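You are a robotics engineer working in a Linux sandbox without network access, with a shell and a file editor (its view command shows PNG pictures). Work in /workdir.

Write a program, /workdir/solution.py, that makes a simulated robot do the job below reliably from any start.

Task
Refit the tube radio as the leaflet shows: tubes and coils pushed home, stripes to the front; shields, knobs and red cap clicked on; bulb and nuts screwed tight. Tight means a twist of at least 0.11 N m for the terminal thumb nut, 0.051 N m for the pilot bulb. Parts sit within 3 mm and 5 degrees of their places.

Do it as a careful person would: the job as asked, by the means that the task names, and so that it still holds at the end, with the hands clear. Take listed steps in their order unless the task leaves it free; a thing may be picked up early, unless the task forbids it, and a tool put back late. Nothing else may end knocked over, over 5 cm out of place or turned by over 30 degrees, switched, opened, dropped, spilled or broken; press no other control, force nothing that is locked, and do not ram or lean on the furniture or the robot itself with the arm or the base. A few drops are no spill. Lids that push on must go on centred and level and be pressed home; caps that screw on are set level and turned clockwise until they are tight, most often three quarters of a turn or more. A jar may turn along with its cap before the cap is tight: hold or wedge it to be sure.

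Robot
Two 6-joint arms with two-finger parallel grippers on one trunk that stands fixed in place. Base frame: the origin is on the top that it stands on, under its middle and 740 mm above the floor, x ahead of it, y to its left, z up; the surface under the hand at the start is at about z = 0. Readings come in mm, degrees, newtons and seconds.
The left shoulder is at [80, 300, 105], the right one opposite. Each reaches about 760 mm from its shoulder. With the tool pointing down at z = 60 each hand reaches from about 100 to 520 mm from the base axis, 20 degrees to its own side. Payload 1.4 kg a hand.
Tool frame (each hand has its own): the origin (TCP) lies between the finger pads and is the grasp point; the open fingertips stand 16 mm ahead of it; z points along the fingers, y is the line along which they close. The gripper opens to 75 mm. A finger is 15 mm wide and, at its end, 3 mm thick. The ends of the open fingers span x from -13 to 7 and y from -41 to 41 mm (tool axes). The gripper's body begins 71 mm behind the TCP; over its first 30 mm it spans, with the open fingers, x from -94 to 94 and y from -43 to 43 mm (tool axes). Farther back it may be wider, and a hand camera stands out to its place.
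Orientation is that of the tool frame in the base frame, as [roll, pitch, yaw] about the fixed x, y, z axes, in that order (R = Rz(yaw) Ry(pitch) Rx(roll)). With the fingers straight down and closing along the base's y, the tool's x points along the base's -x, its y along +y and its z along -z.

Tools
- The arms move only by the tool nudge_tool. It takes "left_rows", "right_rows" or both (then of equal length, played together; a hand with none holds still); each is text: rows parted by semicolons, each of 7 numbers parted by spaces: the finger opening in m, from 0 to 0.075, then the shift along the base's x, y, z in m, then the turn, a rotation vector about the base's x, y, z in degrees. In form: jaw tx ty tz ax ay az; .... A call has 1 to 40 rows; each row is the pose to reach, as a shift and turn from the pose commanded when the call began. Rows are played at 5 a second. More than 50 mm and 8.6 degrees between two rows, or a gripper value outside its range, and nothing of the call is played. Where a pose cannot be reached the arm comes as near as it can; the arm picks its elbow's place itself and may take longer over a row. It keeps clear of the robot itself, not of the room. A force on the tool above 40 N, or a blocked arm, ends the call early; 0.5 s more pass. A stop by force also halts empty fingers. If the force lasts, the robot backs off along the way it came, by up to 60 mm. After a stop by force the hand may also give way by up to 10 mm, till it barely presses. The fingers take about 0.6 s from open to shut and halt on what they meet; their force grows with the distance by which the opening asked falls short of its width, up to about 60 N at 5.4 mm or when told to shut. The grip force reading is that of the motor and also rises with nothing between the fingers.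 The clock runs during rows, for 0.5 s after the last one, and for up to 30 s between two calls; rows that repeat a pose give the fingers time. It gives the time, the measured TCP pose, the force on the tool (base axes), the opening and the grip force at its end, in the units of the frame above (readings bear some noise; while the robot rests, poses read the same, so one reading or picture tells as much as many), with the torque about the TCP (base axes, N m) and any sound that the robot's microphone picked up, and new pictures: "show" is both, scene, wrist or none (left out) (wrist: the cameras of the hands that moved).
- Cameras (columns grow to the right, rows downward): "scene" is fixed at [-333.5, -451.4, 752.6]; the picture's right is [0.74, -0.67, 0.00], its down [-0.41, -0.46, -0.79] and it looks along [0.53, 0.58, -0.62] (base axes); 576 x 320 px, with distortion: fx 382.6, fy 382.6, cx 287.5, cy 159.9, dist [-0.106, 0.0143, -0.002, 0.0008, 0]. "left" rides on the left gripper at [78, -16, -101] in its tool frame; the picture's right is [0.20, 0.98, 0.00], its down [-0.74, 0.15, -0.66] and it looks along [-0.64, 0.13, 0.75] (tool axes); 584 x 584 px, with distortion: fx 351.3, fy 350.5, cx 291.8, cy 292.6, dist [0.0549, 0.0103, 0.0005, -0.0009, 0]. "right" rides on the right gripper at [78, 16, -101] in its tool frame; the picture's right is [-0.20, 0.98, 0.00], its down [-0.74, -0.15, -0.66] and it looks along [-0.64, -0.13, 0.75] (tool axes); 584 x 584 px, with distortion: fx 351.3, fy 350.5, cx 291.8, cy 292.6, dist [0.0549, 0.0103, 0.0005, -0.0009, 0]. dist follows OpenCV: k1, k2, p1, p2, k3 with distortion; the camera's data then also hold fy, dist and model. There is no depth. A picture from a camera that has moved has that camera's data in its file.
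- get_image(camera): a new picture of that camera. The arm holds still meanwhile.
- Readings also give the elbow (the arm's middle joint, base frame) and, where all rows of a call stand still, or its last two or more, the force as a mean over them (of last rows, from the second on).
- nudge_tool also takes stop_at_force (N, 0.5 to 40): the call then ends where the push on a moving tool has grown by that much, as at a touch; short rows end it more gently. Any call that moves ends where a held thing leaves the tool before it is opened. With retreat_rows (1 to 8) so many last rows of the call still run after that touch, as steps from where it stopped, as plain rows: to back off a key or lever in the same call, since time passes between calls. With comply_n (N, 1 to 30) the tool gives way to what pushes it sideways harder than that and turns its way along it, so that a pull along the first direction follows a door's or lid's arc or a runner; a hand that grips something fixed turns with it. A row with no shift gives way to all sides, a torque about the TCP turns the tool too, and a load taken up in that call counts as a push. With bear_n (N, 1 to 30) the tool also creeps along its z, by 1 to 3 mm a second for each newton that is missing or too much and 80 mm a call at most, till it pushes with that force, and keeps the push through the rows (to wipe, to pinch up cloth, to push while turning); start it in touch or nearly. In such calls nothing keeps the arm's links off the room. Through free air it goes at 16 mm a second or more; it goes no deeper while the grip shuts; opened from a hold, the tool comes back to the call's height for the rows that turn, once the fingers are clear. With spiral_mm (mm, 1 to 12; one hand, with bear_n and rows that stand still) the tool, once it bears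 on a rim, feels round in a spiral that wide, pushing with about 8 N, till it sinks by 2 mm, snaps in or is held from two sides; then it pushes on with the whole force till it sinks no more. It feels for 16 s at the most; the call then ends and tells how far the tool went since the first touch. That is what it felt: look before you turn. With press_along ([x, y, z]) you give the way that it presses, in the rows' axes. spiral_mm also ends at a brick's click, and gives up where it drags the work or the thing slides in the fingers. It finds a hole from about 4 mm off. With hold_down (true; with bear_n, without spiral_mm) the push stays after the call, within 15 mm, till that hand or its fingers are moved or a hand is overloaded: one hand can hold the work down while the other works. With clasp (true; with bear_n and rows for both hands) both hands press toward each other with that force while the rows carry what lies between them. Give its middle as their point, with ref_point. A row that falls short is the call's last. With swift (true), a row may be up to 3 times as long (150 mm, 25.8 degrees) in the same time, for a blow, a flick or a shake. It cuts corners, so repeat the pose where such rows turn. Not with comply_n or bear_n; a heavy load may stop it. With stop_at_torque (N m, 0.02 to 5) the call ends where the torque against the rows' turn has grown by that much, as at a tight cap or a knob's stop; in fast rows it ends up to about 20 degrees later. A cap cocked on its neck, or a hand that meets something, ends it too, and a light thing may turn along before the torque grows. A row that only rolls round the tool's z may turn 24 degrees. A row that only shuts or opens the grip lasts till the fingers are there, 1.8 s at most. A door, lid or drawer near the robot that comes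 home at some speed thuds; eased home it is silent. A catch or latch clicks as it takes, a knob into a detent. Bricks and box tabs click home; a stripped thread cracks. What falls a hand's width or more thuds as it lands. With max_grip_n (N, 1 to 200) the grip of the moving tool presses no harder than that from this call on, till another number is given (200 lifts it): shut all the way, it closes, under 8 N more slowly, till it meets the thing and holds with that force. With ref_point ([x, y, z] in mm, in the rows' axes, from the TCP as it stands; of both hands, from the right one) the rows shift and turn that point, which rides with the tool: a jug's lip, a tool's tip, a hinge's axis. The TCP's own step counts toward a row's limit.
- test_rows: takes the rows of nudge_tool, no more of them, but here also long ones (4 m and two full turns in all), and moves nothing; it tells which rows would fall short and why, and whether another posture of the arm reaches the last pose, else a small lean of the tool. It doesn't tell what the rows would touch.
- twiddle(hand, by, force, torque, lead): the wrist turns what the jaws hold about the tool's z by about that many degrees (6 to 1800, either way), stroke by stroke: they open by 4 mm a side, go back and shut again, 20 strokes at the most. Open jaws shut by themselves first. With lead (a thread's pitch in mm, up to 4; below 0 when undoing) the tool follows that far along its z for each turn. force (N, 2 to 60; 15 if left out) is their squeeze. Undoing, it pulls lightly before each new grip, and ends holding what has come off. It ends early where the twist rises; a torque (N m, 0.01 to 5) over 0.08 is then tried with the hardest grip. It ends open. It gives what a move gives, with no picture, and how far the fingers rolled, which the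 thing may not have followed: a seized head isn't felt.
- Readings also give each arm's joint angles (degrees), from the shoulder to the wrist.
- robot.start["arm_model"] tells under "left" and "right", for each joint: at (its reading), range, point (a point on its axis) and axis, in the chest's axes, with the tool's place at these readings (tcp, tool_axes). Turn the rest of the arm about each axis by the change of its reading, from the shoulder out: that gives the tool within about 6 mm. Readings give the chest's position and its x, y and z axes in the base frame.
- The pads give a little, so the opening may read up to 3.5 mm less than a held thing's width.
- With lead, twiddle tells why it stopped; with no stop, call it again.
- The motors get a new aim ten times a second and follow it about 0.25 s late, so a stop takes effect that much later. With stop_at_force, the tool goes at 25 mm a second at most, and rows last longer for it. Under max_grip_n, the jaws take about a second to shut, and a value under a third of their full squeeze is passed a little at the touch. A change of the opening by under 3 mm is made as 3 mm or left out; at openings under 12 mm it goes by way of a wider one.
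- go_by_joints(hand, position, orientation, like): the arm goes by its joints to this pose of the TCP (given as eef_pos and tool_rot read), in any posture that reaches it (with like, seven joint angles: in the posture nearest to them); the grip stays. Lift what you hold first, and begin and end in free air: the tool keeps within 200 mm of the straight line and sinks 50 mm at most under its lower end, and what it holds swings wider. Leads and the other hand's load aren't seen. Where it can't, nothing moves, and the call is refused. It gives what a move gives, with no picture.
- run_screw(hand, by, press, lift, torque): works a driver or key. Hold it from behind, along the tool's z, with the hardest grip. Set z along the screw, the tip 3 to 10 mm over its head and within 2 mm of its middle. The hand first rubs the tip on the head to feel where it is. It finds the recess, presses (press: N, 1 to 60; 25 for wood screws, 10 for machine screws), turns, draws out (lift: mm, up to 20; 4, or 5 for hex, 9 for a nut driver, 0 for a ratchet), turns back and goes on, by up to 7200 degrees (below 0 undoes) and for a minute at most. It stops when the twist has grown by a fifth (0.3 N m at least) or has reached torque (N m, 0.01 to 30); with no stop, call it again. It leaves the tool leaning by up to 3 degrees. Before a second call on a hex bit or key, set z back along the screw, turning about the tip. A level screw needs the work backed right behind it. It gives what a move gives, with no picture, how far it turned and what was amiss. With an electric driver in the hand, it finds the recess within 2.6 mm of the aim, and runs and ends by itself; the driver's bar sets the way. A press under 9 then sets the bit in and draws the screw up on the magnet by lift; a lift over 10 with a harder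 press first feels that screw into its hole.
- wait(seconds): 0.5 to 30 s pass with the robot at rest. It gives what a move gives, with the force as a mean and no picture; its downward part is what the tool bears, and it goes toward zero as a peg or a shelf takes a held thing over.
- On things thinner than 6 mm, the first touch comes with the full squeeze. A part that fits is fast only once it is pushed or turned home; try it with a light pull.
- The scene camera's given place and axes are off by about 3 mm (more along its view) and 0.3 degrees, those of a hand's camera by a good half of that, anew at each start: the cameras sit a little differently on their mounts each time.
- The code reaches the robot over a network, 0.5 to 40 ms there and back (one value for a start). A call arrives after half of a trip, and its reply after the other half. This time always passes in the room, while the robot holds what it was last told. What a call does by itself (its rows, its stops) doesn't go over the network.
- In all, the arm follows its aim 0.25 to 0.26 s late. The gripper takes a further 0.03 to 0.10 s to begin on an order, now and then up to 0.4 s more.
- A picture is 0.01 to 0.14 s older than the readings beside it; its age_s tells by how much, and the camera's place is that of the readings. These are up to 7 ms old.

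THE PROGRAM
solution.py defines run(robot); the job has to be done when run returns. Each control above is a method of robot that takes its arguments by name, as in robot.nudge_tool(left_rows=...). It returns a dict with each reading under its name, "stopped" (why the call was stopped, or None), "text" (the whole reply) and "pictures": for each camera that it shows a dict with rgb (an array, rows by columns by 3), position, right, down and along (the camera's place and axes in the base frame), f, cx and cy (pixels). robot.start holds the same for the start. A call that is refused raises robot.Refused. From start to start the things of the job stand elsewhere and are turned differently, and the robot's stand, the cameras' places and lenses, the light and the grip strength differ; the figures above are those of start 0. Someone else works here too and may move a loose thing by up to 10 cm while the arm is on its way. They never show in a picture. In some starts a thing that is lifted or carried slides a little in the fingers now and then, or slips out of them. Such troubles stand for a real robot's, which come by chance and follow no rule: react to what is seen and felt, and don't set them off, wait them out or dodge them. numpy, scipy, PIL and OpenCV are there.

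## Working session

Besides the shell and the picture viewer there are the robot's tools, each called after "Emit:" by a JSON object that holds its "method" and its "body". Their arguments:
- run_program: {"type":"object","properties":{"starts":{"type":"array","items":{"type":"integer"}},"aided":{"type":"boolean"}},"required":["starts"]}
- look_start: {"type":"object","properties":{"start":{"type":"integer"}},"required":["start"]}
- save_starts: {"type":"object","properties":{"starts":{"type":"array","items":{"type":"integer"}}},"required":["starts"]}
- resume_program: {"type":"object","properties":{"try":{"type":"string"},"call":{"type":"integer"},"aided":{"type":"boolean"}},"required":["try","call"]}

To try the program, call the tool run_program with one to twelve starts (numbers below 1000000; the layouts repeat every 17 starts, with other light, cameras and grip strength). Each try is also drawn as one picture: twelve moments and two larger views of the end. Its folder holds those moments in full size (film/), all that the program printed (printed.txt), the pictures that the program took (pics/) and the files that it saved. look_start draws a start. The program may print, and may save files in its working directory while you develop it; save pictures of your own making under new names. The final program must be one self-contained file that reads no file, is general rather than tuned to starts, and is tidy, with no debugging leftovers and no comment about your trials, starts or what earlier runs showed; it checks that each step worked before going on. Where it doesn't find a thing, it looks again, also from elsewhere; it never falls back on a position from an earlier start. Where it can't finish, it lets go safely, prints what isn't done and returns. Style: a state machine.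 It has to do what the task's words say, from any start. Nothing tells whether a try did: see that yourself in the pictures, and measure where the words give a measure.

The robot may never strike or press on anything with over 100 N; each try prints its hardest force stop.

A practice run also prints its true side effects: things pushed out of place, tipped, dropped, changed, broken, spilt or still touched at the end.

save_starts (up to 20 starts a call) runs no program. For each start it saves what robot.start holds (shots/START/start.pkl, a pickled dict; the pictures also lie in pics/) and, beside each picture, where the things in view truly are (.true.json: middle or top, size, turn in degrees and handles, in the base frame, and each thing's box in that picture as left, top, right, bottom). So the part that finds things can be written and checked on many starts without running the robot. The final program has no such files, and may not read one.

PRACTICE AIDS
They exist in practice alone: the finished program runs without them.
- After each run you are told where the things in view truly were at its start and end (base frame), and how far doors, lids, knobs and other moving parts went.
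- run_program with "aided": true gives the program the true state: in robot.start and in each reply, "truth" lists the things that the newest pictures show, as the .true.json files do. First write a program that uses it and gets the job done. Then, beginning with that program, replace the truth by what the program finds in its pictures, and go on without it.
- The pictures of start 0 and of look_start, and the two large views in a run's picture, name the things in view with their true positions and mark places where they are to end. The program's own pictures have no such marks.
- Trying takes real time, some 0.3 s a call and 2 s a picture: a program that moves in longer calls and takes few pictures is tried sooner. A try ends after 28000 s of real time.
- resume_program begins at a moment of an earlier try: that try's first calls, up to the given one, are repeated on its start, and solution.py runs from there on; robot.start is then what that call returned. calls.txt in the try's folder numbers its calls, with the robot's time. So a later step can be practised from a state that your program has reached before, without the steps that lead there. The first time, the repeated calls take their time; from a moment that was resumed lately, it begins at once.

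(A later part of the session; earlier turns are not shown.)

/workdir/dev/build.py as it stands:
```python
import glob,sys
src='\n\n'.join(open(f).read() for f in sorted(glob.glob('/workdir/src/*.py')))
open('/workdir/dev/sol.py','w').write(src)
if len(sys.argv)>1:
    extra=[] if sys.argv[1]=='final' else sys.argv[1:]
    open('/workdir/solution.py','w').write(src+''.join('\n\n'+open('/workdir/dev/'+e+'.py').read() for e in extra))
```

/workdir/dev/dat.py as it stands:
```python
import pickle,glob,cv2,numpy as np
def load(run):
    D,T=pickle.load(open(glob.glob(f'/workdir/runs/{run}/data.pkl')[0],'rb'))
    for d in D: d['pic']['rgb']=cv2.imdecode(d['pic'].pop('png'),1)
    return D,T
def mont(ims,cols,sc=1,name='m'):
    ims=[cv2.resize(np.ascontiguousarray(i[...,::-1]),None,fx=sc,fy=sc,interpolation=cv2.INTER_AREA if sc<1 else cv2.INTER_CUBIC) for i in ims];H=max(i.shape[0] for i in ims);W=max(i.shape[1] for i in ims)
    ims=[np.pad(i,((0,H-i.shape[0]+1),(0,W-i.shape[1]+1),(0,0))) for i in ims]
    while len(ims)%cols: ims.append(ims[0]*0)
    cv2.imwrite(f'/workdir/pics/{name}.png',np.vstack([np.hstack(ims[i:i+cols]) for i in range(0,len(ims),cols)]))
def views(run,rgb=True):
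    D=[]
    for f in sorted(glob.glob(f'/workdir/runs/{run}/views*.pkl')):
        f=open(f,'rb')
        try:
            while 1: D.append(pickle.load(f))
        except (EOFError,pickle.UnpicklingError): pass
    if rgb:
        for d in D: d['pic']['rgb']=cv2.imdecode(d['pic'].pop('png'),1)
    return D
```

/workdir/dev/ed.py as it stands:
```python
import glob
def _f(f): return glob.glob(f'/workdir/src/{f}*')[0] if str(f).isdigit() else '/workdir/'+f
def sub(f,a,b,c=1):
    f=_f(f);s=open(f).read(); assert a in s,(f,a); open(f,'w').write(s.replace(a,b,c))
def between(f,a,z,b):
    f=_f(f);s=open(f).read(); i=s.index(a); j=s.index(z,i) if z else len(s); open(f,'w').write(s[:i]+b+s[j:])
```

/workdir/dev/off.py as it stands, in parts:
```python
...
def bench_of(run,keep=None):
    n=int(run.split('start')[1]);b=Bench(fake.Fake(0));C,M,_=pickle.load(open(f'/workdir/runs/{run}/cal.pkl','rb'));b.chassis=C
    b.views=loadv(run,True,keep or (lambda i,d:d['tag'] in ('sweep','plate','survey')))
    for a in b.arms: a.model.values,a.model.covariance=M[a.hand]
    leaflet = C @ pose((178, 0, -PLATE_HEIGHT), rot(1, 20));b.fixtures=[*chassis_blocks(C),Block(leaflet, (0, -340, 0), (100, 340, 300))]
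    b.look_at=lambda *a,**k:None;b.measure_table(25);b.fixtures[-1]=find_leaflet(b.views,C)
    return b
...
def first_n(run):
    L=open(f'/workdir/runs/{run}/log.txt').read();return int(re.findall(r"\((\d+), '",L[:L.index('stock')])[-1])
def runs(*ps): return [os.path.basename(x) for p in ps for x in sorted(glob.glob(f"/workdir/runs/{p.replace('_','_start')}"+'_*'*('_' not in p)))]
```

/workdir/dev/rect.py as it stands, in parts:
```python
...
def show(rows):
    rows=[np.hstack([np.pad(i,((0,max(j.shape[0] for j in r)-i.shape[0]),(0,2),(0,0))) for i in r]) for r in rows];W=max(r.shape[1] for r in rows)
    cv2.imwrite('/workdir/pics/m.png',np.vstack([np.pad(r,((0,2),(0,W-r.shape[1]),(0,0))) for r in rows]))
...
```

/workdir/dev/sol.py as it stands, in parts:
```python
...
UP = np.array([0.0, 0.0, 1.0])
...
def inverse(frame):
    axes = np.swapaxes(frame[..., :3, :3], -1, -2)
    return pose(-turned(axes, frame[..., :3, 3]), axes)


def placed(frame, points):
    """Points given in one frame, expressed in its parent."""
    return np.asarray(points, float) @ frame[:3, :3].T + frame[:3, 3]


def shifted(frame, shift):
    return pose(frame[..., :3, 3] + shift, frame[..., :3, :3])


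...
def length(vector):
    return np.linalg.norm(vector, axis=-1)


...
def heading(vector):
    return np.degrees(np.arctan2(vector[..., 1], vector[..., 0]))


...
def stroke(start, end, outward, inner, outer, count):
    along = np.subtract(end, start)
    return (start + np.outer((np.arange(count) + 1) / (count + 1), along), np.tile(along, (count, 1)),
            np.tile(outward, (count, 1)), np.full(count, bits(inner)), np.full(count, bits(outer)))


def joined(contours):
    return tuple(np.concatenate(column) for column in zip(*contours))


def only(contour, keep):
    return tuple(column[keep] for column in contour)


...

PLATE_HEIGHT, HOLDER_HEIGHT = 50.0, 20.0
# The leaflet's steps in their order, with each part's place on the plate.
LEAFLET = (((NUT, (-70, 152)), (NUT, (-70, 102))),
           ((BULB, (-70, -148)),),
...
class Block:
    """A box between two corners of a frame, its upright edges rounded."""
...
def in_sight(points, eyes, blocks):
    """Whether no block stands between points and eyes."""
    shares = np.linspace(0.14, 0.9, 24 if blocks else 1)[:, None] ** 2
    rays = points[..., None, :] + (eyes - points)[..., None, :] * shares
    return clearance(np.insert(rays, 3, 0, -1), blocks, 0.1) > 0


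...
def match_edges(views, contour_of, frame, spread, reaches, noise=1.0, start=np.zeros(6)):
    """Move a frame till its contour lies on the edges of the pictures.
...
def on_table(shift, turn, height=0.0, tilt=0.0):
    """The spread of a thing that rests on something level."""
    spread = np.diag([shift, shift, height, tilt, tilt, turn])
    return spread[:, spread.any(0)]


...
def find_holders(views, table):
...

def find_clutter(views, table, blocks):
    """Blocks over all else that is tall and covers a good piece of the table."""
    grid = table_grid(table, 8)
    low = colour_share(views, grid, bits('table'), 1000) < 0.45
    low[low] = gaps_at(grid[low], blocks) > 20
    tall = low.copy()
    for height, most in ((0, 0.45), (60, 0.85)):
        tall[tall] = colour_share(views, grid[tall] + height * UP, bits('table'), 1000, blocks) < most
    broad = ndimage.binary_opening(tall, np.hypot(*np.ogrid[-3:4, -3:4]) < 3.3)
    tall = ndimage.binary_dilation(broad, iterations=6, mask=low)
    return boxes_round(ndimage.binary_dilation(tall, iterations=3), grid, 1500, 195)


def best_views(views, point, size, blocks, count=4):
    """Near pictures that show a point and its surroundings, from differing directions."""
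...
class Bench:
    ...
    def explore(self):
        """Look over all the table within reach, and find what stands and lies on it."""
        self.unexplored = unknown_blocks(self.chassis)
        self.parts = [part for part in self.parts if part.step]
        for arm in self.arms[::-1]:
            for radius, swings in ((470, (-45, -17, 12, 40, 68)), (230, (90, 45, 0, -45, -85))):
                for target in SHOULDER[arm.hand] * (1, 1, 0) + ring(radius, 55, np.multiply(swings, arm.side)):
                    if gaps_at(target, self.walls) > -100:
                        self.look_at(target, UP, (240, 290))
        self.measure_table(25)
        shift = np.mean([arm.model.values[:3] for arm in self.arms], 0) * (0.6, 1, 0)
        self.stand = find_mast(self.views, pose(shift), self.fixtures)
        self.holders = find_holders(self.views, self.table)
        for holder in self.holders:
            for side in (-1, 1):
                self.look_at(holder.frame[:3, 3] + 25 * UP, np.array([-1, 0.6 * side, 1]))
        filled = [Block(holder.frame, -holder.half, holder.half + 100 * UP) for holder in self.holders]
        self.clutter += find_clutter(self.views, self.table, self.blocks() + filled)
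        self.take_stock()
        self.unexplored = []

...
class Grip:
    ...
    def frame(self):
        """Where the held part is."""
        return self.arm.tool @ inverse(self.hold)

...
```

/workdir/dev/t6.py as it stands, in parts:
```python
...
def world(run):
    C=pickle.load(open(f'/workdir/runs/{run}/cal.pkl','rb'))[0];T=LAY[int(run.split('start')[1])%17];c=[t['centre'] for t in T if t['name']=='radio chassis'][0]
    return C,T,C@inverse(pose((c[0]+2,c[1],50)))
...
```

View /workdir/pics/pm.png

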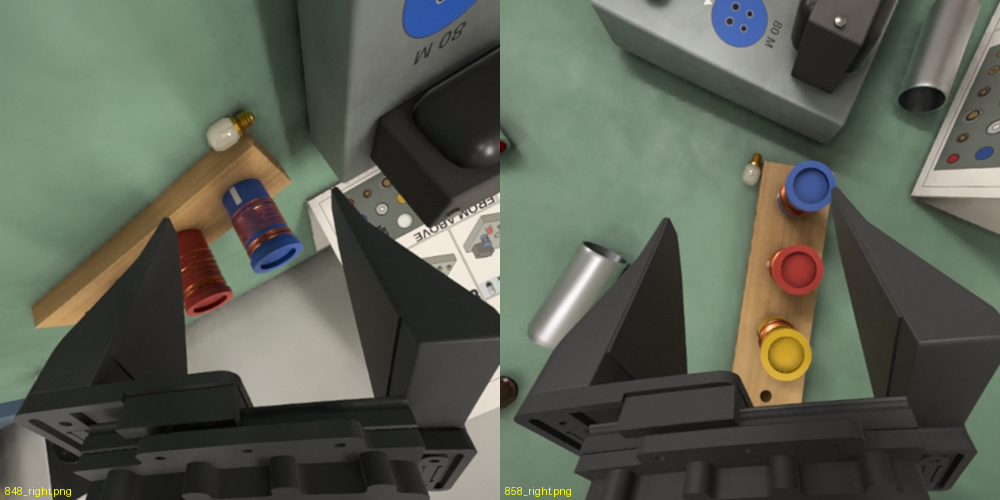

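Emit:
{"method": "resume_program", "body": {"try": "043_start175", "call": 824, "aided": true}}

```text
start 175: the program ran to its end; ended at 1912 s after 836 calls; force stops 0; side effects: none; picture: runs/044_start175/film.png
truly, at the start (base frame, mm): terminal thumb nut middle [469.0, 424.0, 7.0], turned -109.0 degrees; terminal thumb nut middle [460.0, 318.0, 7.0], turned 124.0 degrees; red bulb cap middle [155.0, -35.0, 14.0], turned -33.0 degrees; small knob middle [420.0, -255.0, 10.0], turned -84.0 degrees; large knob middle [114.0, -108.0, 10.0], turned 9.0 degrees; small knob middle [254.0, -236.0, 10.0], turned -92.0 degrees; slim tube middle [299.0, 601.0, 50.0], turned -58.0 degrees; slim tube middle [336.0, 541.0, 50.0], turned -58.0 degrees; tube shield middle [485.0, 185.0, 20.0], turned -85.0 degrees; tube shield middle [284.0, -130.0, 20.0], turned 83.0 degrees; power tube middle [341.0, 667.0, 62.0], turned -58.0 degrees; power tube middle [414.0, 548.0, 62.0], turned -58.0 degrees; rectifier tube middle [377.0, 608.0, 63.0], turned -58.0 degrees; radio chassis middle [325.0, 260.0, 53.0], turned -90.0 degrees; leaflet middle [619.0, 280.0, 133.0], turned -90.0 degrees; speaker middle [630.0, -300.0, 80.0], turned -102.0 degrees
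truly, at the end (base frame, mm): terminal thumb nut middle [257.0, 412.0, 63.0], turned -19.0 degrees; terminal thumb nut middle [257.0, 362.0, 63.0], turned 104.0 degrees; pilot bulb middle [257.0, 112.0, 67.0], turned 146.0 degrees; red bulb cap middle [155.0, -35.0, 14.0], turned -33.0 degrees; small knob middle [420.0, -255.0, 10.0], turned -84.0 degrees; large knob middle [114.0, -108.0, 10.0], turned 9.0 degrees; red coil middle [436.0, -40.0, 41.0], turned -75.0 degrees; yellow coil middle [451.0, -98.0, 41.0], turned -75.0 degrees; blue coil middle [421.0, 18.0, 41.0], turned -75.0 degrees; slim tube middle [299.0, 601.0, 50.0], turned -58.0 degrees; slim tube middle [336.0, 541.0, 50.0], turned -58.0 degrees; tube shield middle [284.0, -130.0, 20.0], turned 83.0 degrees; power tube middle [341.0, 667.0, 62.0], turned -58.0 degrees; power tube middle [414.0, 548.0, 62.0], turned -58.0 degrees; rectifier tube middle [377.0, 608.0, 63.0], turned -58.0 degrees; tube holder middle [348.0, 589.0, 10.0], turned -58.0 degrees
Looking from elsewhere, as there is no free way for the arm.
Looking from elsewhere, as there is no free way for the arm.
Shoving the pilot bulb into the open.
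Not done: red cap, large knob, small knob, small knob, blue coil, yellow coil, red coil, slim tube, slim tube, tube shield, tube shield, rectifier tube, power tube, power tube.
```

```bash
cd /workdir; grep -v "^   look" runs/044_start175/log.txt | cut -c1-260 | head -150
```

```text
 SURVEY  848.1 real 669 cpu 2
  stock +thunut100![254. 408. 63.] +thunut100![254. 358. 63.] +redcoi76 +smakno75 +smakno74 +yelcoi74 +larkno73 +redcap70 +slitub69 +slitub67 +blucoi67 +tubshi58 +powtub58 +rectub58 +powtub54 +tubshi51 missing ['pilot bulb']
  stock missing ['pilot bulb']
  stock +blucoi67 -blucoi67 missing ['pilot bulb']
  stock missing ['pilot bulb']
  stock +powtub56 -powtub54 missing ['pilot bulb']
  stock +blucoi68 -blucoi67 missing ['pilot bulb']
  stock +rectub58 -rectub58 missing ['pilot bulb']
  stock +tubshi62 -tubshi58 missing ['pilot bulb']
  stock +rectub58 -rectub58 missing ['pilot bulb']
  stock missing ['pilot bulb']
  stock missing ['pilot bulb']
  stock missing ['pilot bulb']
  stock missing ['pilot bulb']
  stock missing ['pilot bulb']
  stock missing ['pilot bulb']
  stock missing ['pilot bulb']
  stock missing ['pilot bulb']
stand [0.3 0.1] clutter [('[645.5 -308.3]', '[69.1 87.2]'), ('[638. 862.]', '[60.6 60.6]')] leaflet [76. 213. 150.] holders ['[75. 110.2]', '[41.8 117.4]']
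 CHOOSE s1 1328.5 real 1179 cpu 265
 SEARCH  1328.5 real 1179 cpu 265
  stock missing ['pilot bulb']
  stock missing ['pilot bulb']
  stock missing ['pilot bulb']
  stock missing ['pilot bulb']
  stock +yelcoi74 -yelcoi74 missing ['pilot bulb']
  stock missing ['pilot bulb']
  stock missing ['pilot bulb']
  stock missing ['pilot bulb']
  stock missing ['pilot bulb']
  stock missing ['pilot bulb']
  stock missing ['pilot bulb']
  stock missing ['pilot bulb']
  stock +pilbul78![373. 27. 8.] +yelcoi73 +smakno71 +redcoi71 +larkno71 +smakno67 +redcap64 +slitub62 +blucoi62 +slitub62 +rectub61 +powtub60 +tubshi58 +powtub43 +tubshi34 -redcoi76 -smakno75 -yelcoi74 -smakno74 -larkno73 -redcap70 -slitub69 -blucoi68 -slitub6
 CHOOSE s2 1610.9 real 1502 cpu 433
 INSPECT  1610.9 real 1502 cpu 433
  stock +pilbul72![373. 27. 8.] +blucoi63 -pilbul78![373. 27. 8.] -blucoi62 missing []
  insp 99 0.78 (0.72, '[-0.8 -0.1 0.]', 'T[-0.6 0.8 0.5] y-177/-177 t90/90')
 PLAN s3 1647.0 real 1521 cpu 435
MOVE pilot bulb 1657 cost -8.1 right pitch -40 [372.6 27.2 7.5] -> [329. 28.6 7.5] False wider -27 cpu 4.2
 RAKE  1657.1 real 1530 cpu 439
  refit 100 [1.1 -0.7 0. -0. -0. 0.4] 0.87 False T[-1.8 1.5 0.5] y-177/-177 t90/90
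 INSPECT  1674.2 real 1543 cpu 439
  stock +pilbul67![329. 23. 8.] -pilbul72![331. 13. 8.] missing []
  insp 102 0.72 (0.67, '[-1.6 10.2 0.]', 'T[-0.2 -0.2 -0.5] y0/-180 t90/90')
 PLAN s4 1686.7 real 1553 cpu 441
MOVE pilot bulb 1694 cost 9.6 right pitch -54 [329.2 23.2 7.5] -> [254. 108. 52.] True wider 0 cpu 0.2
 PICK  1693.6 real 1557 cpu 441
  refit 103 [0.8 -0.6 -0.2 -0. 0. -0.5] 0.80 False T[-0.9 0.5 -0.3] y0/180 t90/90
  refit 104 [0.9 -0.9 -0.2 0. -0. 0.3] 0.79 False T[-1.9 1.4 -0.1] y0/180 t90/90
  close [1.2 -0. -0.8 -0.1 0. 0.1] 13.6 trim [-0.9 -0.1 -3.1]
  meas 105 [-0.6 -0.1 -0.4 0. -0.5 0.] 0.88/12 T[-0.4 0.3 -0.3] y-3/39 t89/90 
 INSERT  1707.2 real 1569 cpu 442
  meas 106 [0.1 0. -0. -0. 0.1 0.] 0.78/11 T[-0.4 0.7 0.4] y145/40 t1/0 
  plate [0.2 -0.1 -0. -0.2 -0.2 -0.1]
  meas 107 [0.2 -0. 0.2 0. 0.4 -0.] 0.78/11 T[-0.1 -0.1 0.5] y145/40 t1/0 
  plate [0.6 -0.1 0.1 -0.2 -0.3 -0.1]
  line [0.1 0.7 -0.5] trim [1.6 -3.1 -3.1] 1721
   push 5 [0.9 -0.7 7.7 0.3 -0.3] [-0.7 0.1 4.9] 
   push 3 [0.1 0.1 8.4 1.1 0.3] [0.2 0.2 3.4] 
   push 1 [-0.6 -0.5 9.6 1. 0.5] [0.1 0.7 0.1] 
  touched [0. 0. 0.3]
  meas 108 [-0.3 0. -0.2 -0. -0.3 0.] 0.77/11 T[0.2 0.1 0.5] y145/40 t1/0 
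  plate [-0.1 -0.1 0.4 -0.2 -0.3 -0.1]
  line [1.7 0.6 -0.6] trim [1.5 -1.8 -3.8] 1740
   push 5 [0.5 -0.8 2.6 -0.6 -0.2] [0. -1.3 5.1] 
   push 3 [-0.3 -0.1 3.5 0.2 0.1] [0.5 0. 3.9] 
   push 1 [-0.4 0.2 4. 0.3 0.3] [-0.5 0. 2.] 
 CHECK  1749.9 real 1616 cpu 442
  gauge 109 5.8 T[0. 0. 5.] y145/-90 t0/0
 PLAN s5 1750.7 real 1617 cpu 443
MOVE pilot bulb 1754 cost 0.0 left pitch 0 [254. 108. 72.8] -> [254. 108. 57.8] True wider 0 cpu 0.1
 PICK  1754.4 real 1620 cpu 443
  refit 110 [-0.5 -0.3 -0. 0. 0. 0.] 0.62 False T[0.5 0.3 -0.7] y145/-90 t0/0
  refit 111 [-0.7 -0.6 -0.1 0. 0. 0.] 0.57 False T[1.2 1. -0.6] y145/-90 t0/0
  close [0.7 0. -0.4 0. -0. -0.2] 13.9 trim [-0.1 -0.3 -0.6]
 FASTEN  1774.5 real 1633 cpu 443
   push 3 [1.3 1. 5.4 0.1 -0.2] [3.4 -1.4 4.7] 
   push 1 [0.7 0.6 5.3 0.3 -0.1] [-0.6 1.1 1.3] 
   stroke 112 34 h 2.9 w 13.7 [0.08, 0.11, 0.04]  T[1.2 1. 5.] y144/-90 t0/0
   stroke 113 34 h 3.2 w 13.9 [0.02, 0.01, 0.05]  T[1.2 1. 4.] y-84/-90 t0/0
   stroke 114 34 h 1.4 w 14.0 [-0.17, 0.04, 0.04]  T[1.2 1. 3.] y42/-90 t0/0
   stroke 115 34 h 0.9 w 13.7 [-0.12, -0.11, 0.01]  T[1.2 1. 2.] y170/-90 t0/0
   stroke 116 34 h 0.7 w 13.7 [0.06, 0.05, 0.03] stopped in row 24  T[1.2 1. 1.] y-57/-90 t0/0
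   stroke 117 34 h 1.3 w 13.8 [0.05, 0.02, -0.05] stopped in row 2 ( T[1.2 1. 0.] y145/-90 t0/0
   stroke 118 59 h -0.1 w 13.8 [0.0, 0.1, -0.05] stopped in row 3 ( T[1.2 1. 0.] y148/-90 t0/0
 CHECK  1908.3 real 1768 cpu 444
  gauge 119 -0.1 T[0. 0. 0.] y146/-90 t0/0
DONE 3 pilot bulb 1909 True T[0. 0. 0.] y146/-90 t0/0
 FINISH  1909.0 real 1769 cpu 444
```

```bash
cd /workdir/dev; export OMP_NUM_THREADS=1 OPENBLAS_NUM_THREADS=1; python - <<'E'
import pickle
L=pickle.load(open('LAY.pkl','rb'))
for i in range(17):
    print(i,[(t['name'],t['centre'],t.get('size'),t['yaw']) for t in L[i] if 'holder' in t['name']])
E
grep -h "^stand" ../runs/03[0-9]*/log.txt ../runs/04*/log.txt | sed 's/.*holders//' ; cat c4.py; cat t6.py | head -40; grep -n "stock +pilbul78" ../runs/044_start175/log.txt | cut -c250-
```

```text
0 [('coil holder', [355.0, -71.0, 10.0], [230.0, 64.0, 20.0], -102.0), ('tube holder', [374.0, 638.0, 10.0], [210.0, 130.0, 20.0], -65.0)]
1 [('tube holder', [309.0, 435.0, 10.0], [210.0, 130.0, 20.0], -97.0), ('coil holder', [359.0, -202.0, 10.0], [230.0, 64.0, 20.0], -91.0)]
2 [('coil holder', [415.0, -175.0, 10.0], [230.0, 64.0, 20.0], -90.0), ('tube holder', [269.0, 490.0, 10.0], [210.0, 130.0, 20.0], -79.0)]
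3 [('tube holder', [427.0, 273.0, 10.0], [210.0, 130.0, 20.0], -88.0), ('coil holder', [378.0, -352.0, 10.0], [230.0, 64.0, 20.0], -93.0)]
4 []
5 [('tube holder', [348.0, 589.0, 10.0], [210.0, 130.0, 20.0], -58.0), ('coil holder', [442.0, -64.0, 10.0], [230.0, 64.0, 20.0], -75.0)]
6 [('tube holder', [378.0, 99.0, 10.0], [210.0, 130.0, 20.0], -84.0)]
7 []
8 []
9 []
10 [('coil holder', [407.0, -212.0, 10.0], [230.0, 64.0, 20.0], -89.0), ('tube holder', [324.0, 485.0, 10.0], [210.0, 130.0, 20.0], -56.0)]
11 []
12 [('coil holder', [411.0, -157.0, 10.0], [230.0, 64.0, 20.0], -88.0), ('tube holder', [236.0, 574.0, 10.0], [210.0, 130.0, 20.0], -61.0)]
13 [('coil holder', [415.0, -375.0, 10.0], [230.0, 64.0, 20.0], -90.0), ('tube holder', [270.0, 265.0, 10.0], [210.0, 130.0, 20.0], -94.0)]
14 [('tube holder', [299.0, 426.0, 10.0], [210.0, 130.0, 20.0], -81.0), ('coil holder', [365.0, -225.0, 10.0], [230.0, 64.0, 20.0], -90.0)]
15 [('coil holder', [415.0, -125.0, 10.0], [230.0, 64.0, 20.0], -90.0), ('tube holder', [416.0, 534.0, 10.0], [210.0, 130.0, 20.0], -87.0)]
16 [('coil holder', [384.0, -86.0, 10.0], [230.0, 64.0, 20.0], -82.0), ('tube holder', [321.0, 609.0, 10.0], [210.0, 130.0, 20.0], -83.0)]
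 ['[108. 70.]', '[118. 36.]']
 ['[67.6 109.6]', '[36.5 119.9]']
 ['[67.7 107.]', '[116. 36.]']
 ['[106.4 68.]', '[114. 34.]']
 ['[72.1 108.5]', '[33.5 114.1]']
 ['[106. 66.]', '[116.8 42.8]']
 ['[106.9 68.5]', '[35.8 118.2]']
 ['[69.7 107.9]', '[34.4 116.1]']
 ['[69.6 108.5]', '[116. 36.]']
 ['[67.6 106.2]', '[116. 34.]']
 ['[72.1 109.5]', '[118.4 37.4]']
 ['[115.7 36.2]', '[69.5 106.7]']
 ['[108.1 67.8]', '[116. 38.]']
 ['[74. 108.3]', '[34.3 117.1]']
 ['[67.6 110.]', '[114. 34.]']
 ['[108. 68.5]', '[36.5 112.3]']
 ['[69.8 108.8]', '[118. 38.]']
 ['[106.8 66.1]', '[114. 36.]']
 ['[108. 70.]', '[116. 34.]']
 ['[108.5 67.6]', '[116. 36.]']
 ['[107.1 67.9]', '[37. 116.1]']
 ['[69.4 108.7]', '[116. 34.]']
 ['[106. 66.]', '[116.5 39.6]']
 ['[107.4 68.5]', '[37.9 117.7]']
 ['[66.5 110.6]', '[35.1 116.6]']
 ['[69.7 107.9]', '[37.1 115.1]']
 ['[108. 67.9]', '[37.4 117.]']
 ['[68. 108.]', '[34.8 116.5]']
 ['[107.2 66.3]', '[35.8 114.9]']
 ['[70.2 108.1]', '[116. 34.]']
 ['[107.9 67.9]', '[116. 34.]']
 ['[75. 110.2]', '[41.8 117.4]']
from off import *
S=[];_s=sol.sightings
def s_(*a):
    for p in _s(*a): S.append(p);yield p
sol.sightings=s_
for run in runs(*sys.argv[1:]):
    S.clear();N=first_n(run);C,T,W=world(run);b=bench_of(run,lambda i,d:i<=N);t=time.time();b.explore()
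    ph={}
    for p in S:
        if p.sureness>.24 and not any(p.overlaps(o) for o in b.parts):
            k=(p.kind.name,tuple((p.middle[:2]/40).round()))
            if k not in ph or ph[k].sureness<p.sureness: ph[k]=p
    on=[p for p in ph.values() if np.all(np.clip(p.middle[:2],*b.table)==p.middle[:2])]
    print(run[:3],run[9:],(b.table-W[:2,3]).round().ravel().astype(int).tolist(),[k.name for k in b.missing()],names(b,T,W),'| off',len(ph)-len(on),'on',*[f'{p.kind.name}{p.sureness*100:.0f}{(p.middle-W[:3,3]).round().astype(int).tolist()}'.replace(' ','') for p in on],flush=True)
from sol import *
from dat import *
import os,time,sys
np.set_printoptions(precision=1,suppress=True,linewidth=190)
def loadv(run,final=True,keep=None):
    D=views(run,False);M={}
    V=[]
    for i,d in enumerate(D):
        if keep and not keep(i,d): continue
        h=d['hand'];last=[x for x in D if x['hand']==h][-1];m=Calibration(h,d['mount']);m.values=(last if final else d)['values']
        d['pic']['rgb']=cv2.imdecode(d['pic'].pop('png'),1)
        v=View(d['pic'],m,d['joints'],d['width'],last['gains']);v.tag=d['tag'];v.truth=d['truth'];v.gains=last['gains'];v.number=i;v.clock=d['clock'];V.append(v)
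    return V
def mosaic(V,step=2.5,x=(-250,800),y=(-1100,1100),z=0):
    X,Y=np.mgrid[x[1]:x[0]:-step,y[1]:y[0]:-step];P=np.dstack([X,Y,X*0+z]);out=np.zeros(X.shape+(3,),np.uint8);best=np.full(X.shape,1e9)
    for v in V:
        p=v.project(P);d=length(P-v.eye)/v.eye[2];ok=(v.classes_at(p)>0)&(d<best)
        out[ok]=np.clip(cv2.remap(v.rgb,np.float32(p),None,1)*v.gains,0,255)[ok];best[ok]=d[ok]
    return out
LAY=pickle.load(open('/workdir/dev/LAY.pkl','rb'))
def world(run):
    C=pickle.load(open(f'/workdir/runs/{run}/cal.pkl','rb'))[0];T=LAY[int(run.split('start')[1])%17];c=[t['centre'] for t in T if t['name']=='radio chassis'][0]
    return C,T,C@inverse(pose((c[0]+2,c[1],50)))
def poly(im,v,P,col=(0,255,255),closed=True): cv2.polylines(im,[np.int32(v.project(P)*16)],closed,col,1,cv2.LINE_AA,4)
K={k.name:k for k,_ in STEPS};K['terminal thumb nut']=NUT;K['red bulb cap']=CAP
RUNS=['014_start18','014_start19','014_start22','014_start25','015_start40','015_start44','015_start46','015_start47','015_start48','015_start49','015_start50']
def tframes(t,W):
    k=K[t['name']];c=np.array(t['centre'])
    if t['tilt']<45: return [W@pose((c[0],c[1],t['foot_top_z'][0]+k.pins),rot(2,t['yaw']+90))]
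    return [W@pose((c[0],c[1],0),rot(2,t['yaw']+a))@k.rests[1] for a in ((90,270) if k.pins else (180,))]
def eye(F,v): return placed(inverse(F),v.eye)
def cont(k): return lambda F,v:k.contour(eye(F,v))
def seeing(V,k,F,far=420,blocks=()):
    P=placed(F,np.concatenate([ring(k.radius,z,np.arange(0,360,60)) for z in (2,k.height)]))
    return sorted([v for v in V if (v.classes_at(v.project(P))>0).all() and length(v.eye-F[:3,3])<far and in_sight(P,v.eye,blocks).all()],key=lambda v:length(v.eye-F[:3,3]))
def crop(v,k,F,size=220,draw=True,c=None,zoom=1.25):
    m=placed(F,k.middle);p=v.project(m);s=size/(np.hypot(k.radius*2,k.height)*zoom*351/((m-v.eye)@v.camera[:3,2]))
    A=np.array([[-s,0,size/2+s*p[0]],[0,-s,size/2+s*p[1]]]);im=cv2.warpAffine((255*(v.rgb*v.gains/255).clip(0,1)**.8).astype(np.uint8),A,(size,size),flags=cv2.INTER_CUBIC)
    if draw:
        for q in v.project(placed(F,(c or cont(k))(F,v)[0]))@A[:,:2].T+A[:,2]: cv2.circle(im,tuple(np.int32(q*16).tolist()),10,(0,255,255),-1,cv2.LINE_AA,4)
ucoi68 -slitub67 -tubshi62 -rectub58 -powtub58 -powtub56 -tubshi51 missing []
```

```bash
cd /workdir; cat src/25_contours.py src/42_plate.py; sed -n 1,87p src/10_geometry.py | grep -E "^def |^[A-Z_]+ =" ; ls runs | tail -70 | tr '\n' ' '; df -h /workdir | tail -1
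```

```text
# ---------------------------------------------------------------------------------- contours
# A contour is a tuple of arrays: points, tangents, outward directions, and the colour classes
# on their inner and outer side.

TABLE_GREEN = np.array([100.0, 135.0, 110.0])
# Ranges of hue, saturation and brightness once the table has its usual green. They may overlap.
COLOURS = {'table': ((118, 160), (0.17, 0.4), (42, 230)),
           'wood': ((31, 48), (0.33, 0.55), (68, 999)),
           'red': ((-18, 16), (0.42, 1), (50, 999)),
           'yellow': ((35, 62), (0.56, 1), (60, 999)),
           'blue': ((200, 290), (0.2, 1), (35, 999)),
           'brown': ((-15, 35), (0.2, 0.8), (20, 130)),
           'brass': ((38, 90), (0.52, 1), (35, 999)),
           'copper': ((-60, 29), (0.2, 1), (45, 999)),
           'dark': ((-60, 300), (0, 1), (0, 66)),
           'grey': ((-60, 300), (0, 0.165), (45, 999)),
           'pale': ((-60, 118), (0, 0.3), (80, 999)),
           'white': ((-60, 300), (0, 0.2), (140, 999))}


@lru_cache(None)
def bits(names):
    return sum(1 << [*COLOURS, 'any'].index(name) for name in names.split())


def circle(radius, height, inner, outer, count, centre=(0, 0)):
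    angles = np.arange(count) * 360 / count
    return (ring(radius, height, angles) + (*centre, 0), ring(1, 0, angles + 90), ring(1, 0, angles),
            np.full(count, bits(inner)), np.full(count, bits(outer)))


def stroke(start, end, outward, inner, outer, count):
    along = np.subtract(end, start)
    return (start + np.outer((np.arange(count) + 1) / (count + 1), along), np.tile(along, (count, 1)),
            np.tile(outward, (count, 1)), np.full(count, bits(inner)), np.full(count, bits(outer)))


def joined(contours):
    return tuple(np.concatenate(column) for column in zip(*contours))


def only(contour, keep):
    return tuple(column[keep] for column in contour)
# ------------------------------------------------------------------ the print on the chassis

DISCS = (('red', -4, 140), ('dark', -4, 70), ('yellow', -4, 0), ('dark', -4, -70),
         ('blue', -4, -140), ('brown', 64, 130), ('brown', 64, 55), ('white', 64, -25))


@lru_cache(None)
def plate_contour():
    contours = []
    for colour, x, y in DISCS:
        if colour != 'dark':
            contours.append(circle(21.3, 0, colour, 'grey', 60, (x, y)))
        arrow = np.array([(x - 22.2, y, 0), (x - 28.2, y + 3.5, 0), (x - 28.2, y - 3.5, 0)])
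        contours += [stroke(a, b, a + b - 2 * arrow.mean(0), 'white', 'grey', 3)
                     for a, b in zip(arrow, np.roll(arrow, 1, 0))]
    return joined(contours)


def plate_score(views, frames):
    """How well the coloured discs are where these frames of the chassis would have them."""
    spots = np.concatenate([ring(13, 0, np.arange(0, 360, 90)) + (x, y, 0) for _, x, y in DISCS])
    colours = np.repeat([bits(colour) for colour, _, _ in DISCS], 4)
    points = spots @ np.swapaxes(frames[:, :3, :3], 1, 2) + frames[:, None, :3, 3]
    return sum(np.maximum(agreement(view, points, colours), -0.3).mean(1) for view in views)


def find_chassis(views):
    x, y, yaw = np.mgrid[180:520:12, -500:500:12, -24:25:8].reshape(3, -1)
    frames = pose(np.c_[x, y, np.full(len(x), PLATE_HEIGHT)], rot(2, yaw))
    scores = np.max([plate_score([view], frames) for view in views], 0) - np.abs(yaw) / 100
    return frames[np.argmax(scores)] if scores.max() > 0.25 else None


def match_plate(view, chassis, blocks):
    """Where the camera must be, to judge by the plate's print."""
    spread = np.linalg.cholesky(view.model.doubt(view.joints))
    plate = inverse(view.camera) @ chassis
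    contour = plate_contour()
    points, tangents, outward, *colours = only(
        contour, in_sight(placed(chassis, contour[0]), view.eye, blocks))
    contour = (placed(plate, points), tangents @ plate[:3, :3].T, outward @ plate[:3, :3].T, *colours)
    start, reaches = np.zeros(6), (5, 3, 2)
    if length(length(spread) * [1, 1, 1, 4, 4, 4]) > 2.5:
        rough = search(lambda frames: plate_score([view], frames @ plate), view.camera, spread, 5, 1500)
        start, reaches = twist_between(view.camera, rough), (20, 12, 8) + reaches
    match = match_edges([view], lambda *_: contour, view.camera, spread * 3, reaches, start=start)
    match.frame = view.camera @ inverse(match.frame) @ view.camera
    return match


def learn_from_plate(view, chassis, blocks):
    """Improve an arm's calibration by one picture of the plate, if enough of it shows."""
    match = match_plate(view, chassis, blocks)
    if match.found > 60 and match.share > 0.6:
        view.model.learn(view.joints, match.frame, match.covariance)
        view.place()


def find_table(views):
    """The least x and y, and the greatest, of the green table."""
    x, y = np.arange(-200, 1200, 10), np.arange(-1400, 1400, 10)
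    spots = np.stack(np.broadcast_arrays(x[:, None], y, 0), -1)
    green = sum(np.maximum(agreement(view, spots, bits('table')), -0.5) for view in views) > 0
    green = ndimage.label(ndimage.binary_opening(green, np.ones((3, 3))))[0]
    sizes = np.bincount(green.ravel())
    green = (green > 0) & (sizes[green] > 250)
    (front, back), (right, left) = x[green.sum(1) > 8][[0, -1]], y[green.sum(0) > 8][[0, -1]]
    return np.array([(min(front, -30), min(right, -395)), (back, max(left, 395))])


def table_walls(table, margin):
    """Blocks that begin a margin beyond the table, and one behind the robot."""
    (front, right), (back, left) = table
    return [Block(pose(), (back + margin, -2000, -500), (2000, 2000, 1500)),
            Block(pose(), (120, max(left + margin, 420), -500), (2000, 2000, 1500)),
            Block(pose(), (120, -2000, -500), (2000, min(right - margin, -420), 1500)),
            Block(pose(), (-2000, -2000, -500), (front - 35, 2000, 200))]
UP = np.array([0.0, 0.0, 1.0])
def rot(axis, angle):
def from_rotvec(vector):
def to_rotvec(matrix):
def pose(place=(0, 0, 0), axes=np.eye(3)):
def turned(axes, vector):
def inverse(frame):
def placed(frame, points):
def shifted(frame, shift):
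def twisted(frame, twist):
def twist_between(start, end):
def length(vector):
def unit(vector):
def heading(vector):
def wrapped(angle):
def angle_between(a, b):
def ring(radius, height, angles):
SPINS = pose(axes=rot(2, np.arange(0, 360, 10)))
033_start99 034_start102 034_start105 034_start106 034_start107 034_start109 034_start111 034_start112 034_start113 034_start114 034_start115 036_start119 036_start122 036_start123 036_start124 036_start128 036_start130 036_start131 036_start132 036_start134 036_start140 037_start141 037_start142 037_start144 037_start150 037_start151 037_start152 037_start153 037_start154 037_start155 037_start157 038_start143 038_start145 038_start146 038_start147 038_start148 038_start149 038_start156 039_start147 040_start159 040_start160 040_start161 040_start162 040_start163 040_start164 041_start165 041_start166 041_start167 041_start168 041_start169 041_start170 041_start171 041_start172 041_start173 041_start174 042_start165 042_start166 042_start168 042_start171 043_start175 043_start176 043_start177 043_start178 043_start179 043_start180 043_start181 043_start182 043_start183 043_start184 044_start175 /dev/vda        252G   20G   62G  25% /
```

```bash
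cd /workdir/dev; cat off.py; sed -n 40,60p t6.py; cat dat.py; ls ../runs/*/cal.pkl | tr '\n' ' '
```

```text
from t6 import *
import fake,sol
def bench_of(run,keep=None):
    n=int(run.split('start')[1]);b=Bench(fake.Fake(0));C,M,_=pickle.load(open(f'/workdir/runs/{run}/cal.pkl','rb'));b.chassis=C
    b.views=loadv(run,True,keep or (lambda i,d:d['tag'] in ('sweep','plate','survey')))
    for a in b.arms: a.model.values,a.model.covariance=M[a.hand]
    leaflet = C @ pose((178, 0, -PLATE_HEIGHT), rot(1, 20));b.fixtures=[*chassis_blocks(C),Block(leaflet, (0, -340, 0), (100, 340, 300))]
    b.look_at=lambda *a,**k:None;b.measure_table(25);b.fixtures[-1]=find_leaflet(b.views,C)
    return b
def names(b,T,W):
    def err(p): return min([(length(placed(F,p.kind.middle)-p.middle)+angle_between(F[:3,2],p.frame[:3,2])/3) for x in T if K.get(x['name']) is p.kind for F in tframes(x,W)])
    return ' '.join(''.join(w[:2] for w in p.kind.name.split())+f'{p.sureness*100:.0f}'+(f'!{err(p):.0f}{p.middle.round()}'.replace(' ','') if err(p)>9 else '') for p in b.parts if err(p)>9 or p.sureness<.5)
def box(im,b,col,Y0,st=3.5):
    P=placed(b.frame,np.array([[1,1,-1],[1,-1,-1],[-1,-1,-1],[-1,1,-1]])*b.half);cv2.polylines(im,[np.int32(np.c_[(Y0-P[:,1])/st,(800-P[:,0])/st]*16)],True,col,1,cv2.LINE_AA,4)
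if __name__=='__main__':
    ims=[]
    for run in [(RUNS+['021_start22'])[int(i)] if i.isdigit() else i for i in sys.argv[2:]]:
        C,T,W=world(run);b=bench_of(run);t=time.time();b.explore();print(run,round(time.time()-t),(b.stand-W)[:2,3],b.fixtures[-1].half[1],[k.name for k in b.missing()],names(b,T,W),flush=True)
        Y0=C[1,3]+740;m=mosaic(b.views,3.5,(-80,800),(Y0-1480,Y0))
        for x in b.blocks(None,*b.parts): box(m,x,(255,0,255) if x in b.clutter else (255,255,0),Y0)
        for p in b.parts: cv2.circle(m,(int((Y0-p.middle[1])/3.5),int((800-p.middle[0])/3.5)),7,(0,255,255),1)
        ims.append(m)
    mont(ims,3,name=sys.argv[1])
import re,glob
def first_n(run):
    L=open(f'/workdir/runs/{run}/log.txt').read();return int(re.findall(r"\((\d+), '",L[:L.index('stock')])[-1])
def runs(*ps): return [os.path.basename(x) for p in ps for x in sorted(glob.glob(f"/workdir/runs/{p.replace('_','_start')}"+'_*'*('_' not in p)))]
        for q in v.project(placed(F,(c or cont(k))(F,v)[0]))@A[:,:2].T+A[:,2]: cv2.circle(im,tuple(np.int32(q*16).tolist()),10,(0,255,255),-1,cv2.LINE_AA,4)
    return im
def profile(v,k,F,size=430,draw=True):
    e=eye(F,v);a=heading(e)+90;H=max(k.height+k.pins,2*k.radius)+8;s=size/H
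    Z,R=np.mgrid[0:size,0:int((2*k.radius+10)*s)];z=k.height+4-Z/s;r=R/s-k.radius-5
    im=cv2.remap((255*(v.rgb/255)**.7).astype(np.uint8),np.float32(v.project(placed(F,ring(r,z,a)))),None,cv2.INTER_CUBIC)
    for q in range(-10,int(k.height)+4,10 if H>45 else 5): y=int((k.height+4-q)*s);im[y:y+1,::8]=(255,255,0);cv2.putText(im,str(q),(0,y-1),0,.35,(255,255,0))
    for q in range(-20,21,10 if H>45 else 5):
        x=int((q+k.radius+5)*s)
        if x>=0: im[::8,x:x+1]=(255,255,0)
    if draw:
        P=cont(k)(F,v)[0];n=ring(1,0,a-90);P=e+(P-e)*(-(e@n)/((P-e)@n))[:,None]
        for p in P: cv2.circle(im,(int((p@ring(1,0,a)+k.radius+5)*s*16),int((k.height+4-p[2])*s*16)),12,(0,255,255),-1,cv2.LINE_AA,4)
    return im
import pickle,glob,cv2,numpy as np
def load(run):
    D,T=pickle.load(open(glob.glob(f'/workdir/runs/{run}/data.pkl')[0],'rb'))
    for d in D: d['pic']['rgb']=cv2.imdecode(d['pic'].pop('png'),1)
    return D,T
def mont(ims,cols,sc=1,name='m'):
    ims=[cv2.resize(np.ascontiguousarray(i[...,::-1]),None,fx=sc,fy=sc,interpolation=cv2.INTER_AREA if sc<1 else cv2.INTER_CUBIC) for i in ims];H=max(i.shape[0] for i in ims);W=max(i.shape[1] for i in ims)
    ims=[np.pad(i,((0,H-i.shape[0]+1),(0,W-i.shape[1]+1),(0,0))) for i in ims]
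    while len(ims)%cols: ims.append(ims[0]*0)
    cv2.imwrite(f'/workdir/pics/{name}.png',np.vstack([np.hstack(ims[i:i+cols]) for i in range(0,len(ims),cols)]))
def views(run,rgb=True):
    D=[]
    for f in sorted(glob.glob(f'/workdir/runs/{run}/views*.pkl')):
        f=open(f,'rb')
        try:
            while 1: D.append(pickle.load(f))
        except (EOFError,pickle.UnpicklingError): pass
    if rgb:
        for d in D: d['pic']['rgb']=cv2.imdecode(d['pic'].pop('png'),1)
    return D
../runs/014_start18/cal.pkl ../runs/014_start19/cal.pkl ../runs/014_start22/cal.pkl ../runs/014_start25/cal.pkl ../runs/015_start40/cal.pkl ../runs/015_start44/cal.pkl ../runs/015_start46/cal.pkl ../runs/015_start47/cal.pkl ../runs/015_start48/cal.pkl ../runs/015_start49/cal.pkl ../runs/015_start50/cal.pkl ../runs/017_start18/cal.pkl ../runs/017_start19/cal.pkl ../runs/017_start22/cal.pkl ../runs/017_start25/cal.pkl ../runs/021_start22/cal.pkl ../runs/024_start51/cal.pkl ../runs/024_start52/cal.pkl ../runs/024_start53/cal.pkl ../runs/024_start54/cal.pkl ../runs/024_start55/cal.pkl ../runs/024_start56/cal.pkl ../runs/024_start57/cal.pkl ../runs/024_start58/cal.pkl ../runs/024_start59/cal.pkl ../runs/026_start55/cal.pkl ../runs/026_start60/cal.pkl ../runs/026_start61/cal.pkl ../runs/026_start62/cal.pkl ../runs/026_start63/cal.pkl ../runs/026_start64/cal.pkl ../runs/026_start65/cal.pkl ../runs/026_start66/cal.pkl ../runs/026_start67/cal.pkl ../runs/026_start70/cal.pkl ../runs/028_start68/cal.pkl ../runs/028_start69/cal.pkl ../runs/028_start71/cal.pkl ../runs/028_start73/cal.pkl ../runs/028_start74/cal.pkl ../runs/028_start75/cal.pkl ../runs/028_start76/cal.pkl ../runs/028_start82/cal.pkl ../runs/028_start84/cal.pkl ../runs/028_start87/cal.pkl ../runs/031_start82/cal.pkl ../runs/033_start100/cal.pkl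 ../runs/033_start101/cal.pkl ../runs/033_start104/cal.pkl ../runs/033_start86/cal.pkl ../runs/033_start91/cal.pkl ../runs/033_start92/cal.pkl ../runs/033_start93/cal.pkl ../runs/033_start95/cal.pkl ../runs/033_start97/cal.pkl ../runs/033_start99/cal.pkl ../runs/036_start119/cal.pkl ../runs/036_start122/cal.pkl ../runs/036_start123/cal.pkl ../runs/036_start124/cal.pkl ../runs/036_start128/cal.pkl ../runs/036_start130/cal.pkl ../runs/036_start131/cal.pkl ../runs/036_start132/cal.pkl ../runs/036_start134/cal.pkl ../runs/036_start140/cal.pkl ../runs/039_start147/cal.pkl ../runs/040_start159/cal.pkl ../runs/040_start160/cal.pkl ../runs/040_start161/cal.pkl ../runs/040_start162/cal.pkl ../runs/040_start163/cal.pkl ../runs/040_start164/cal.pkl ../runs/042_start165/cal.pkl ../runs/042_start166/cal.pkl ../runs/042_start168/cal.pkl ../runs/042_start171/cal.pkl ../runs/044_start175/cal.pkl 
```

```bash
cd /workdir/dev; export OMP_NUM_THREADS=1 OPENBLAS_NUM_THREADS=1; python - <<'E'
from ed import *
sub(30,"PLATE_HEIGHT, HOLDER_HEIGHT = 50.0, 20.0\n","PLATE_HEIGHT, HOLDER_HEIGHT = 50.0, 20.0\nHOLDER_SIZES = np.array([(230, 64), (64, 230), (210, 130), (130, 210)])\n")
sub(44,"def find_clutter(",'''def fit_holder(views, rough, blocks):
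    """A snug block in place of a holder's rough one, if its edges show."""
    half = min(HOLDER_SIZES / 2, key=lambda half: length(half - rough.half[:2]))
    corners = np.c_[half * [(1, 1), (-1, 1), (-1, -1), (1, -1)], np.zeros(4)]

    def contour(frame, view):
        eye, sides = placed(inverse(frame), view.eye), []
        for a, b in zip(corners, np.roll(corners, 1, 0)):
            lift = HOLDER_HEIGHT * UP * ((eye - a) @ (a + b) < 0)
            sides.append(stroke(a + lift, b + lift, a + b, 'wood brown brass', 'table', int(length(a - b) / 5)))
        sides = joined(sides)
        return only(sides, in_sight(placed(frame, sides[0]), view.eye, blocks))

    views = best_views(views, rough.frame[:3, 3] + HOLDER_HEIGHT * UP, 70, blocks)
    match = match_edges(views, contour, shifted(rough.frame, -rough.half * UP), on_table(4, 2), (12, 8, 4, 3), 4)
    if match.share < 0.25 or length(half - rough.half[:2]) > 25:
        return rough
    return Block(match.frame, (*-half - 1, 0), (*half + 1, HOLDER_HEIGHT))


def find_clutter(''')
sub(65,"        filled = [Block(","        self.holders = [fit_holder(self.views, holder, self.fixtures) for holder in self.holders]\n        filled = [Block(")
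E
python build.py; cat > h1.py <<'E'
from off import *
_m=sol.match_edges;M=[]
def m_(*a,**k): M.append(_m(*a,**k));return M[-1]
sol.match_edges=m_
for run in runs(*sys.argv[1:]):
    N=first_n(run);C,T,W=world(run);b=bench_of(run,lambda i,d:i<=N);out=[]
    for h in find_holders(b.views[:-4],b.table):
        f=fit_holder(b.views,h,b.fixtures)
        t=[t for t in T if 'holder' in t['name'] and length(placed(W,t['centre'])-h.frame[:3,3])<50]
        e=lambda h:(h.frame[:2,3]-placed(W,t[0]['centre'])[:2],round((heading(h.frame[:3,0])-t[0]['yaw']+45)%90-45,1)) if t else h.frame[:2,3]
        out.append(f'{h.half[:2]} {e(h)} -> {e(f)} {M[-1].share:.2f}'.replace('array','').replace('np.float64',''))
    print(run[9:],*out,sep=' | ',flush=True)
E
python h1.py 033 044 > /tmp/a.txt & python h1.py 036 042 > /tmp/b.txt; wait; cat /tmp/a.txt /tmp/b.txt
```

```text
100 | [108.  70.] (([-1., -2.]), (-3.0)) -> (([ 0.2, -0.4]), (-0.4)) 0.74 | [118.  36.] (([-6., -1.]), (0.0)) -> (([-0.3,  0.1]), (0.0)) 0.82
101 | [ 68.1 109.7] (([-1. , -0.8]), (-0.9)) -> (([0.5, 1.6]), (-0.1)) 0.54 | [ 36.5 119.9] (([-2.5,  0.4]), (0.1)) -> (([-0.2, -0.6]), (-0.2)) 0.69
104 | [ 67.7 107. ] (([-1.3, -1.7]), (-0.4)) -> (([-0.6, -0.8]), (-0.0)) 0.64 | [116.  36.] (([-2., -1.]), (0.0)) -> (([-0., -0.]), (-0.1)) 0.67
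86 | [106.9  68.1] (([-1.2, -0.6]), (0.3)) -> (([ 0.4, -0.3]), (0.3)) 0.64 | [114.  34.] (([-4.,  0.]), (1.0)) -> (([0.1, 0.2]), (0.5)) 0.75
91 | [ 70.5 108.5] (([-6.1, -0.9]), (0.3)) -> (([-0.8,  0.2]), (0.3)) 0.74 | [114.  32.] [ 436. -548.] -> [ 437.5 -547.4] 0.64
92 | [106.  66.] [330. 284.] -> [333.7 283.8] 0.61 | [117.1  42.6] [ 447.3 -361.2] -> [ 457. -365.] 0.74
93 | [106.8  68.6] [338.  473.8] -> [338.8 474.4] 0.61 | [ 35.8 118.6] [ 326.  -182.6] -> [ 328.3 -183.9] 0.65
95 | [ 69.7 107.9] (([-1.5, -3.3]), (-0.3)) -> (([ 0.1, -1.2]), (0.2)) 0.59 | [ 33.9 116.1] (([-1.4,  1.2]), (1.0)) -> (([ 0.3, -0.1]), (0.5)) 0.85
97 | [ 69.6 108.5] (([-1.2, -0.8]), (0.1)) -> (([0.7, 1.1]), (0.4)) 0.64 | [116.  34.] (([-2.,  1.]), (-2.0)) -> (([-0.1, -0. ]), (-0.5)) 0.72
99 | [ 67.6 106.2] (([ 0.4, -1.8]), (-0.5)) -> (([ 0.3, -1.6]), (0.2)) 0.65 | [116.  34.] (([-4.,  1.]), (0.0)) -> (([-0.4,  0.2]), (0.0)) 0.72
175 | [ 75.  110.2] (([-6.9, -3.2]), (-0.6)) -> (([-0.6,  0.2]), (-0.2)) 0.72 | [ 41.8 117.4] (([-7.4, -0.6]), (-1.0)) -> (([1.1, 0.1]), (-0.1)) 0.60
119 | [ 72.1 109.5] (([-4.7, -3.2]), (0.0)) -> (([-1. ,  0.1]), (0.2)) 0.72 | [118.4  37.4] (([-3.9,  0.3]), (-0.3)) -> (([0. , 0.3]), (-0.5)) 0.66
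122 | [116.2  37.5] (([-3.2, -0.8]), (0.2)) -> (([1.3, 0.4]), (0.1)) 0.64 | [ 69.5 108.2] (([-3.3, -3.1]), (0.5)) -> (([-0.5, -0.9]), (0.3)) 0.65
123 | [108.   67.5] [327.2 263.3] -> [328.8 263.7] 0.47 | [116.  38.] [ 370. -424.] -> [ 374.8 -423. ] 0.65
124 | [ 73.3 108.3] (([-4.9, -2.5]), (-1.0)) -> (([-0.4,  0.3]), (-0.2)) 0.70 | [ 34.5 117. ] (([-2.1,  0.2]), (-1.0)) -> (([ 0.1, -1. ]), (-0.4)) 0.70
128 | [ 67.6 109.9] [314.7 647.4] -> [314.5 649.8] 0.51 | [114.  34.] [436. -35.] -> [437.2 -36.6] 0.69
130 | [108.1  68.4] [385.2  92.5] -> [387.7  92.5] 0.70 | [ 36.2 115.8] [ 375.  -551.8] -> [ 377.8 -551.8] 0.51
131 | [ 69.7 108.6] (([-0.5, -1.9]), (-0.4)) -> (([1.4, 0.1]), (0.4)) 0.65 | [118.  40.] (([-4., -1.]), (-2.0)) -> (([ 0.6, -0.5]), (-0.5)) 0.76
132 | [106.   65.7] (([-0. , -0.3]), (-0.4)) -> (([-0.2, -0.6]), (-0.6)) 0.63 | [ 35.7 115. ] (([-4.,  1.]), (2.0)) -> (([0.1, 0.1]), (0.1)) 0.62
134 | [108.  70.] (([-1., -2.]), (-3.0)) -> (([ 0.5, -0.5]), (-0.3)) 0.66 | [116.  34.] (([-4.,  1.]), (0.0)) -> (([-0.5,  0.1]), (0.0)) 0.79
140 | [108.5  68.2] [327.6 275.8] -> [328.5 277.3] 0.50 | [ 35.6 116.8] [ 371.5 -410.1] -> [ 374.1 -411.1] 0.66
165 | [ 68. 108.] (([ 1.2, -1.3]), (0.2)) -> (([ 1.2, -0.5]), (0.4)) 0.58 | [ 34.8 116.5] (([-1.2, -0.9]), (-0.9)) -> (([ 1.1, -0.4]), (-0.5)) 0.85
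166 | [107.2  66.3] (([-0. ,  0.4]), (-0.1)) -> (([-0.2, -0.3]), (-0.5)) 0.68 | [ 35.8 114.9] (([-1.2,  1.1]), (1.6)) -> (([0.4, 1.3]), (0.0)) 0.61
168 | [ 70.2 108.1] (([-4. , -1.3]), (-1.0)) -> (([ 0.4, -0.5]), (-0.2)) 0.71 | [116.  34.] (([-4., -1.]), (0.0)) -> (([-0.2, -0.2]), (-0.0)) 0.73
171 | [107.9  67.9] (([ 0.1, -1.8]), (0.2)) -> (([ 0.4, -1. ]), (0.3)) 0.56 | [116.  34.] (([-4.,  0.]), (1.0)) -> (([-0.5,  0. ]), (0.4)) 0.76
```

```bash
cd /workdir/dev; export OMP_NUM_THREADS=1 OPENBLAS_NUM_THREADS=1; sed -i "s/(b.table-W\[:2,3\]).round().ravel().astype(int).tolist()/[c.half[:2].round().astype(int).tolist() for c in b.clutter]/" c4.py; python c4.py 044 033 > /tmp/a.txt 2>&1 & python c4.py 036 042 > /tmp/b.txt 2>&1; wait; cat /tmp/a.txt /tmp/b.txt
```

```text
Still running in the background as job /tmp/bash_jobs.1000/828934d4ebf0 (pid 10867).
```

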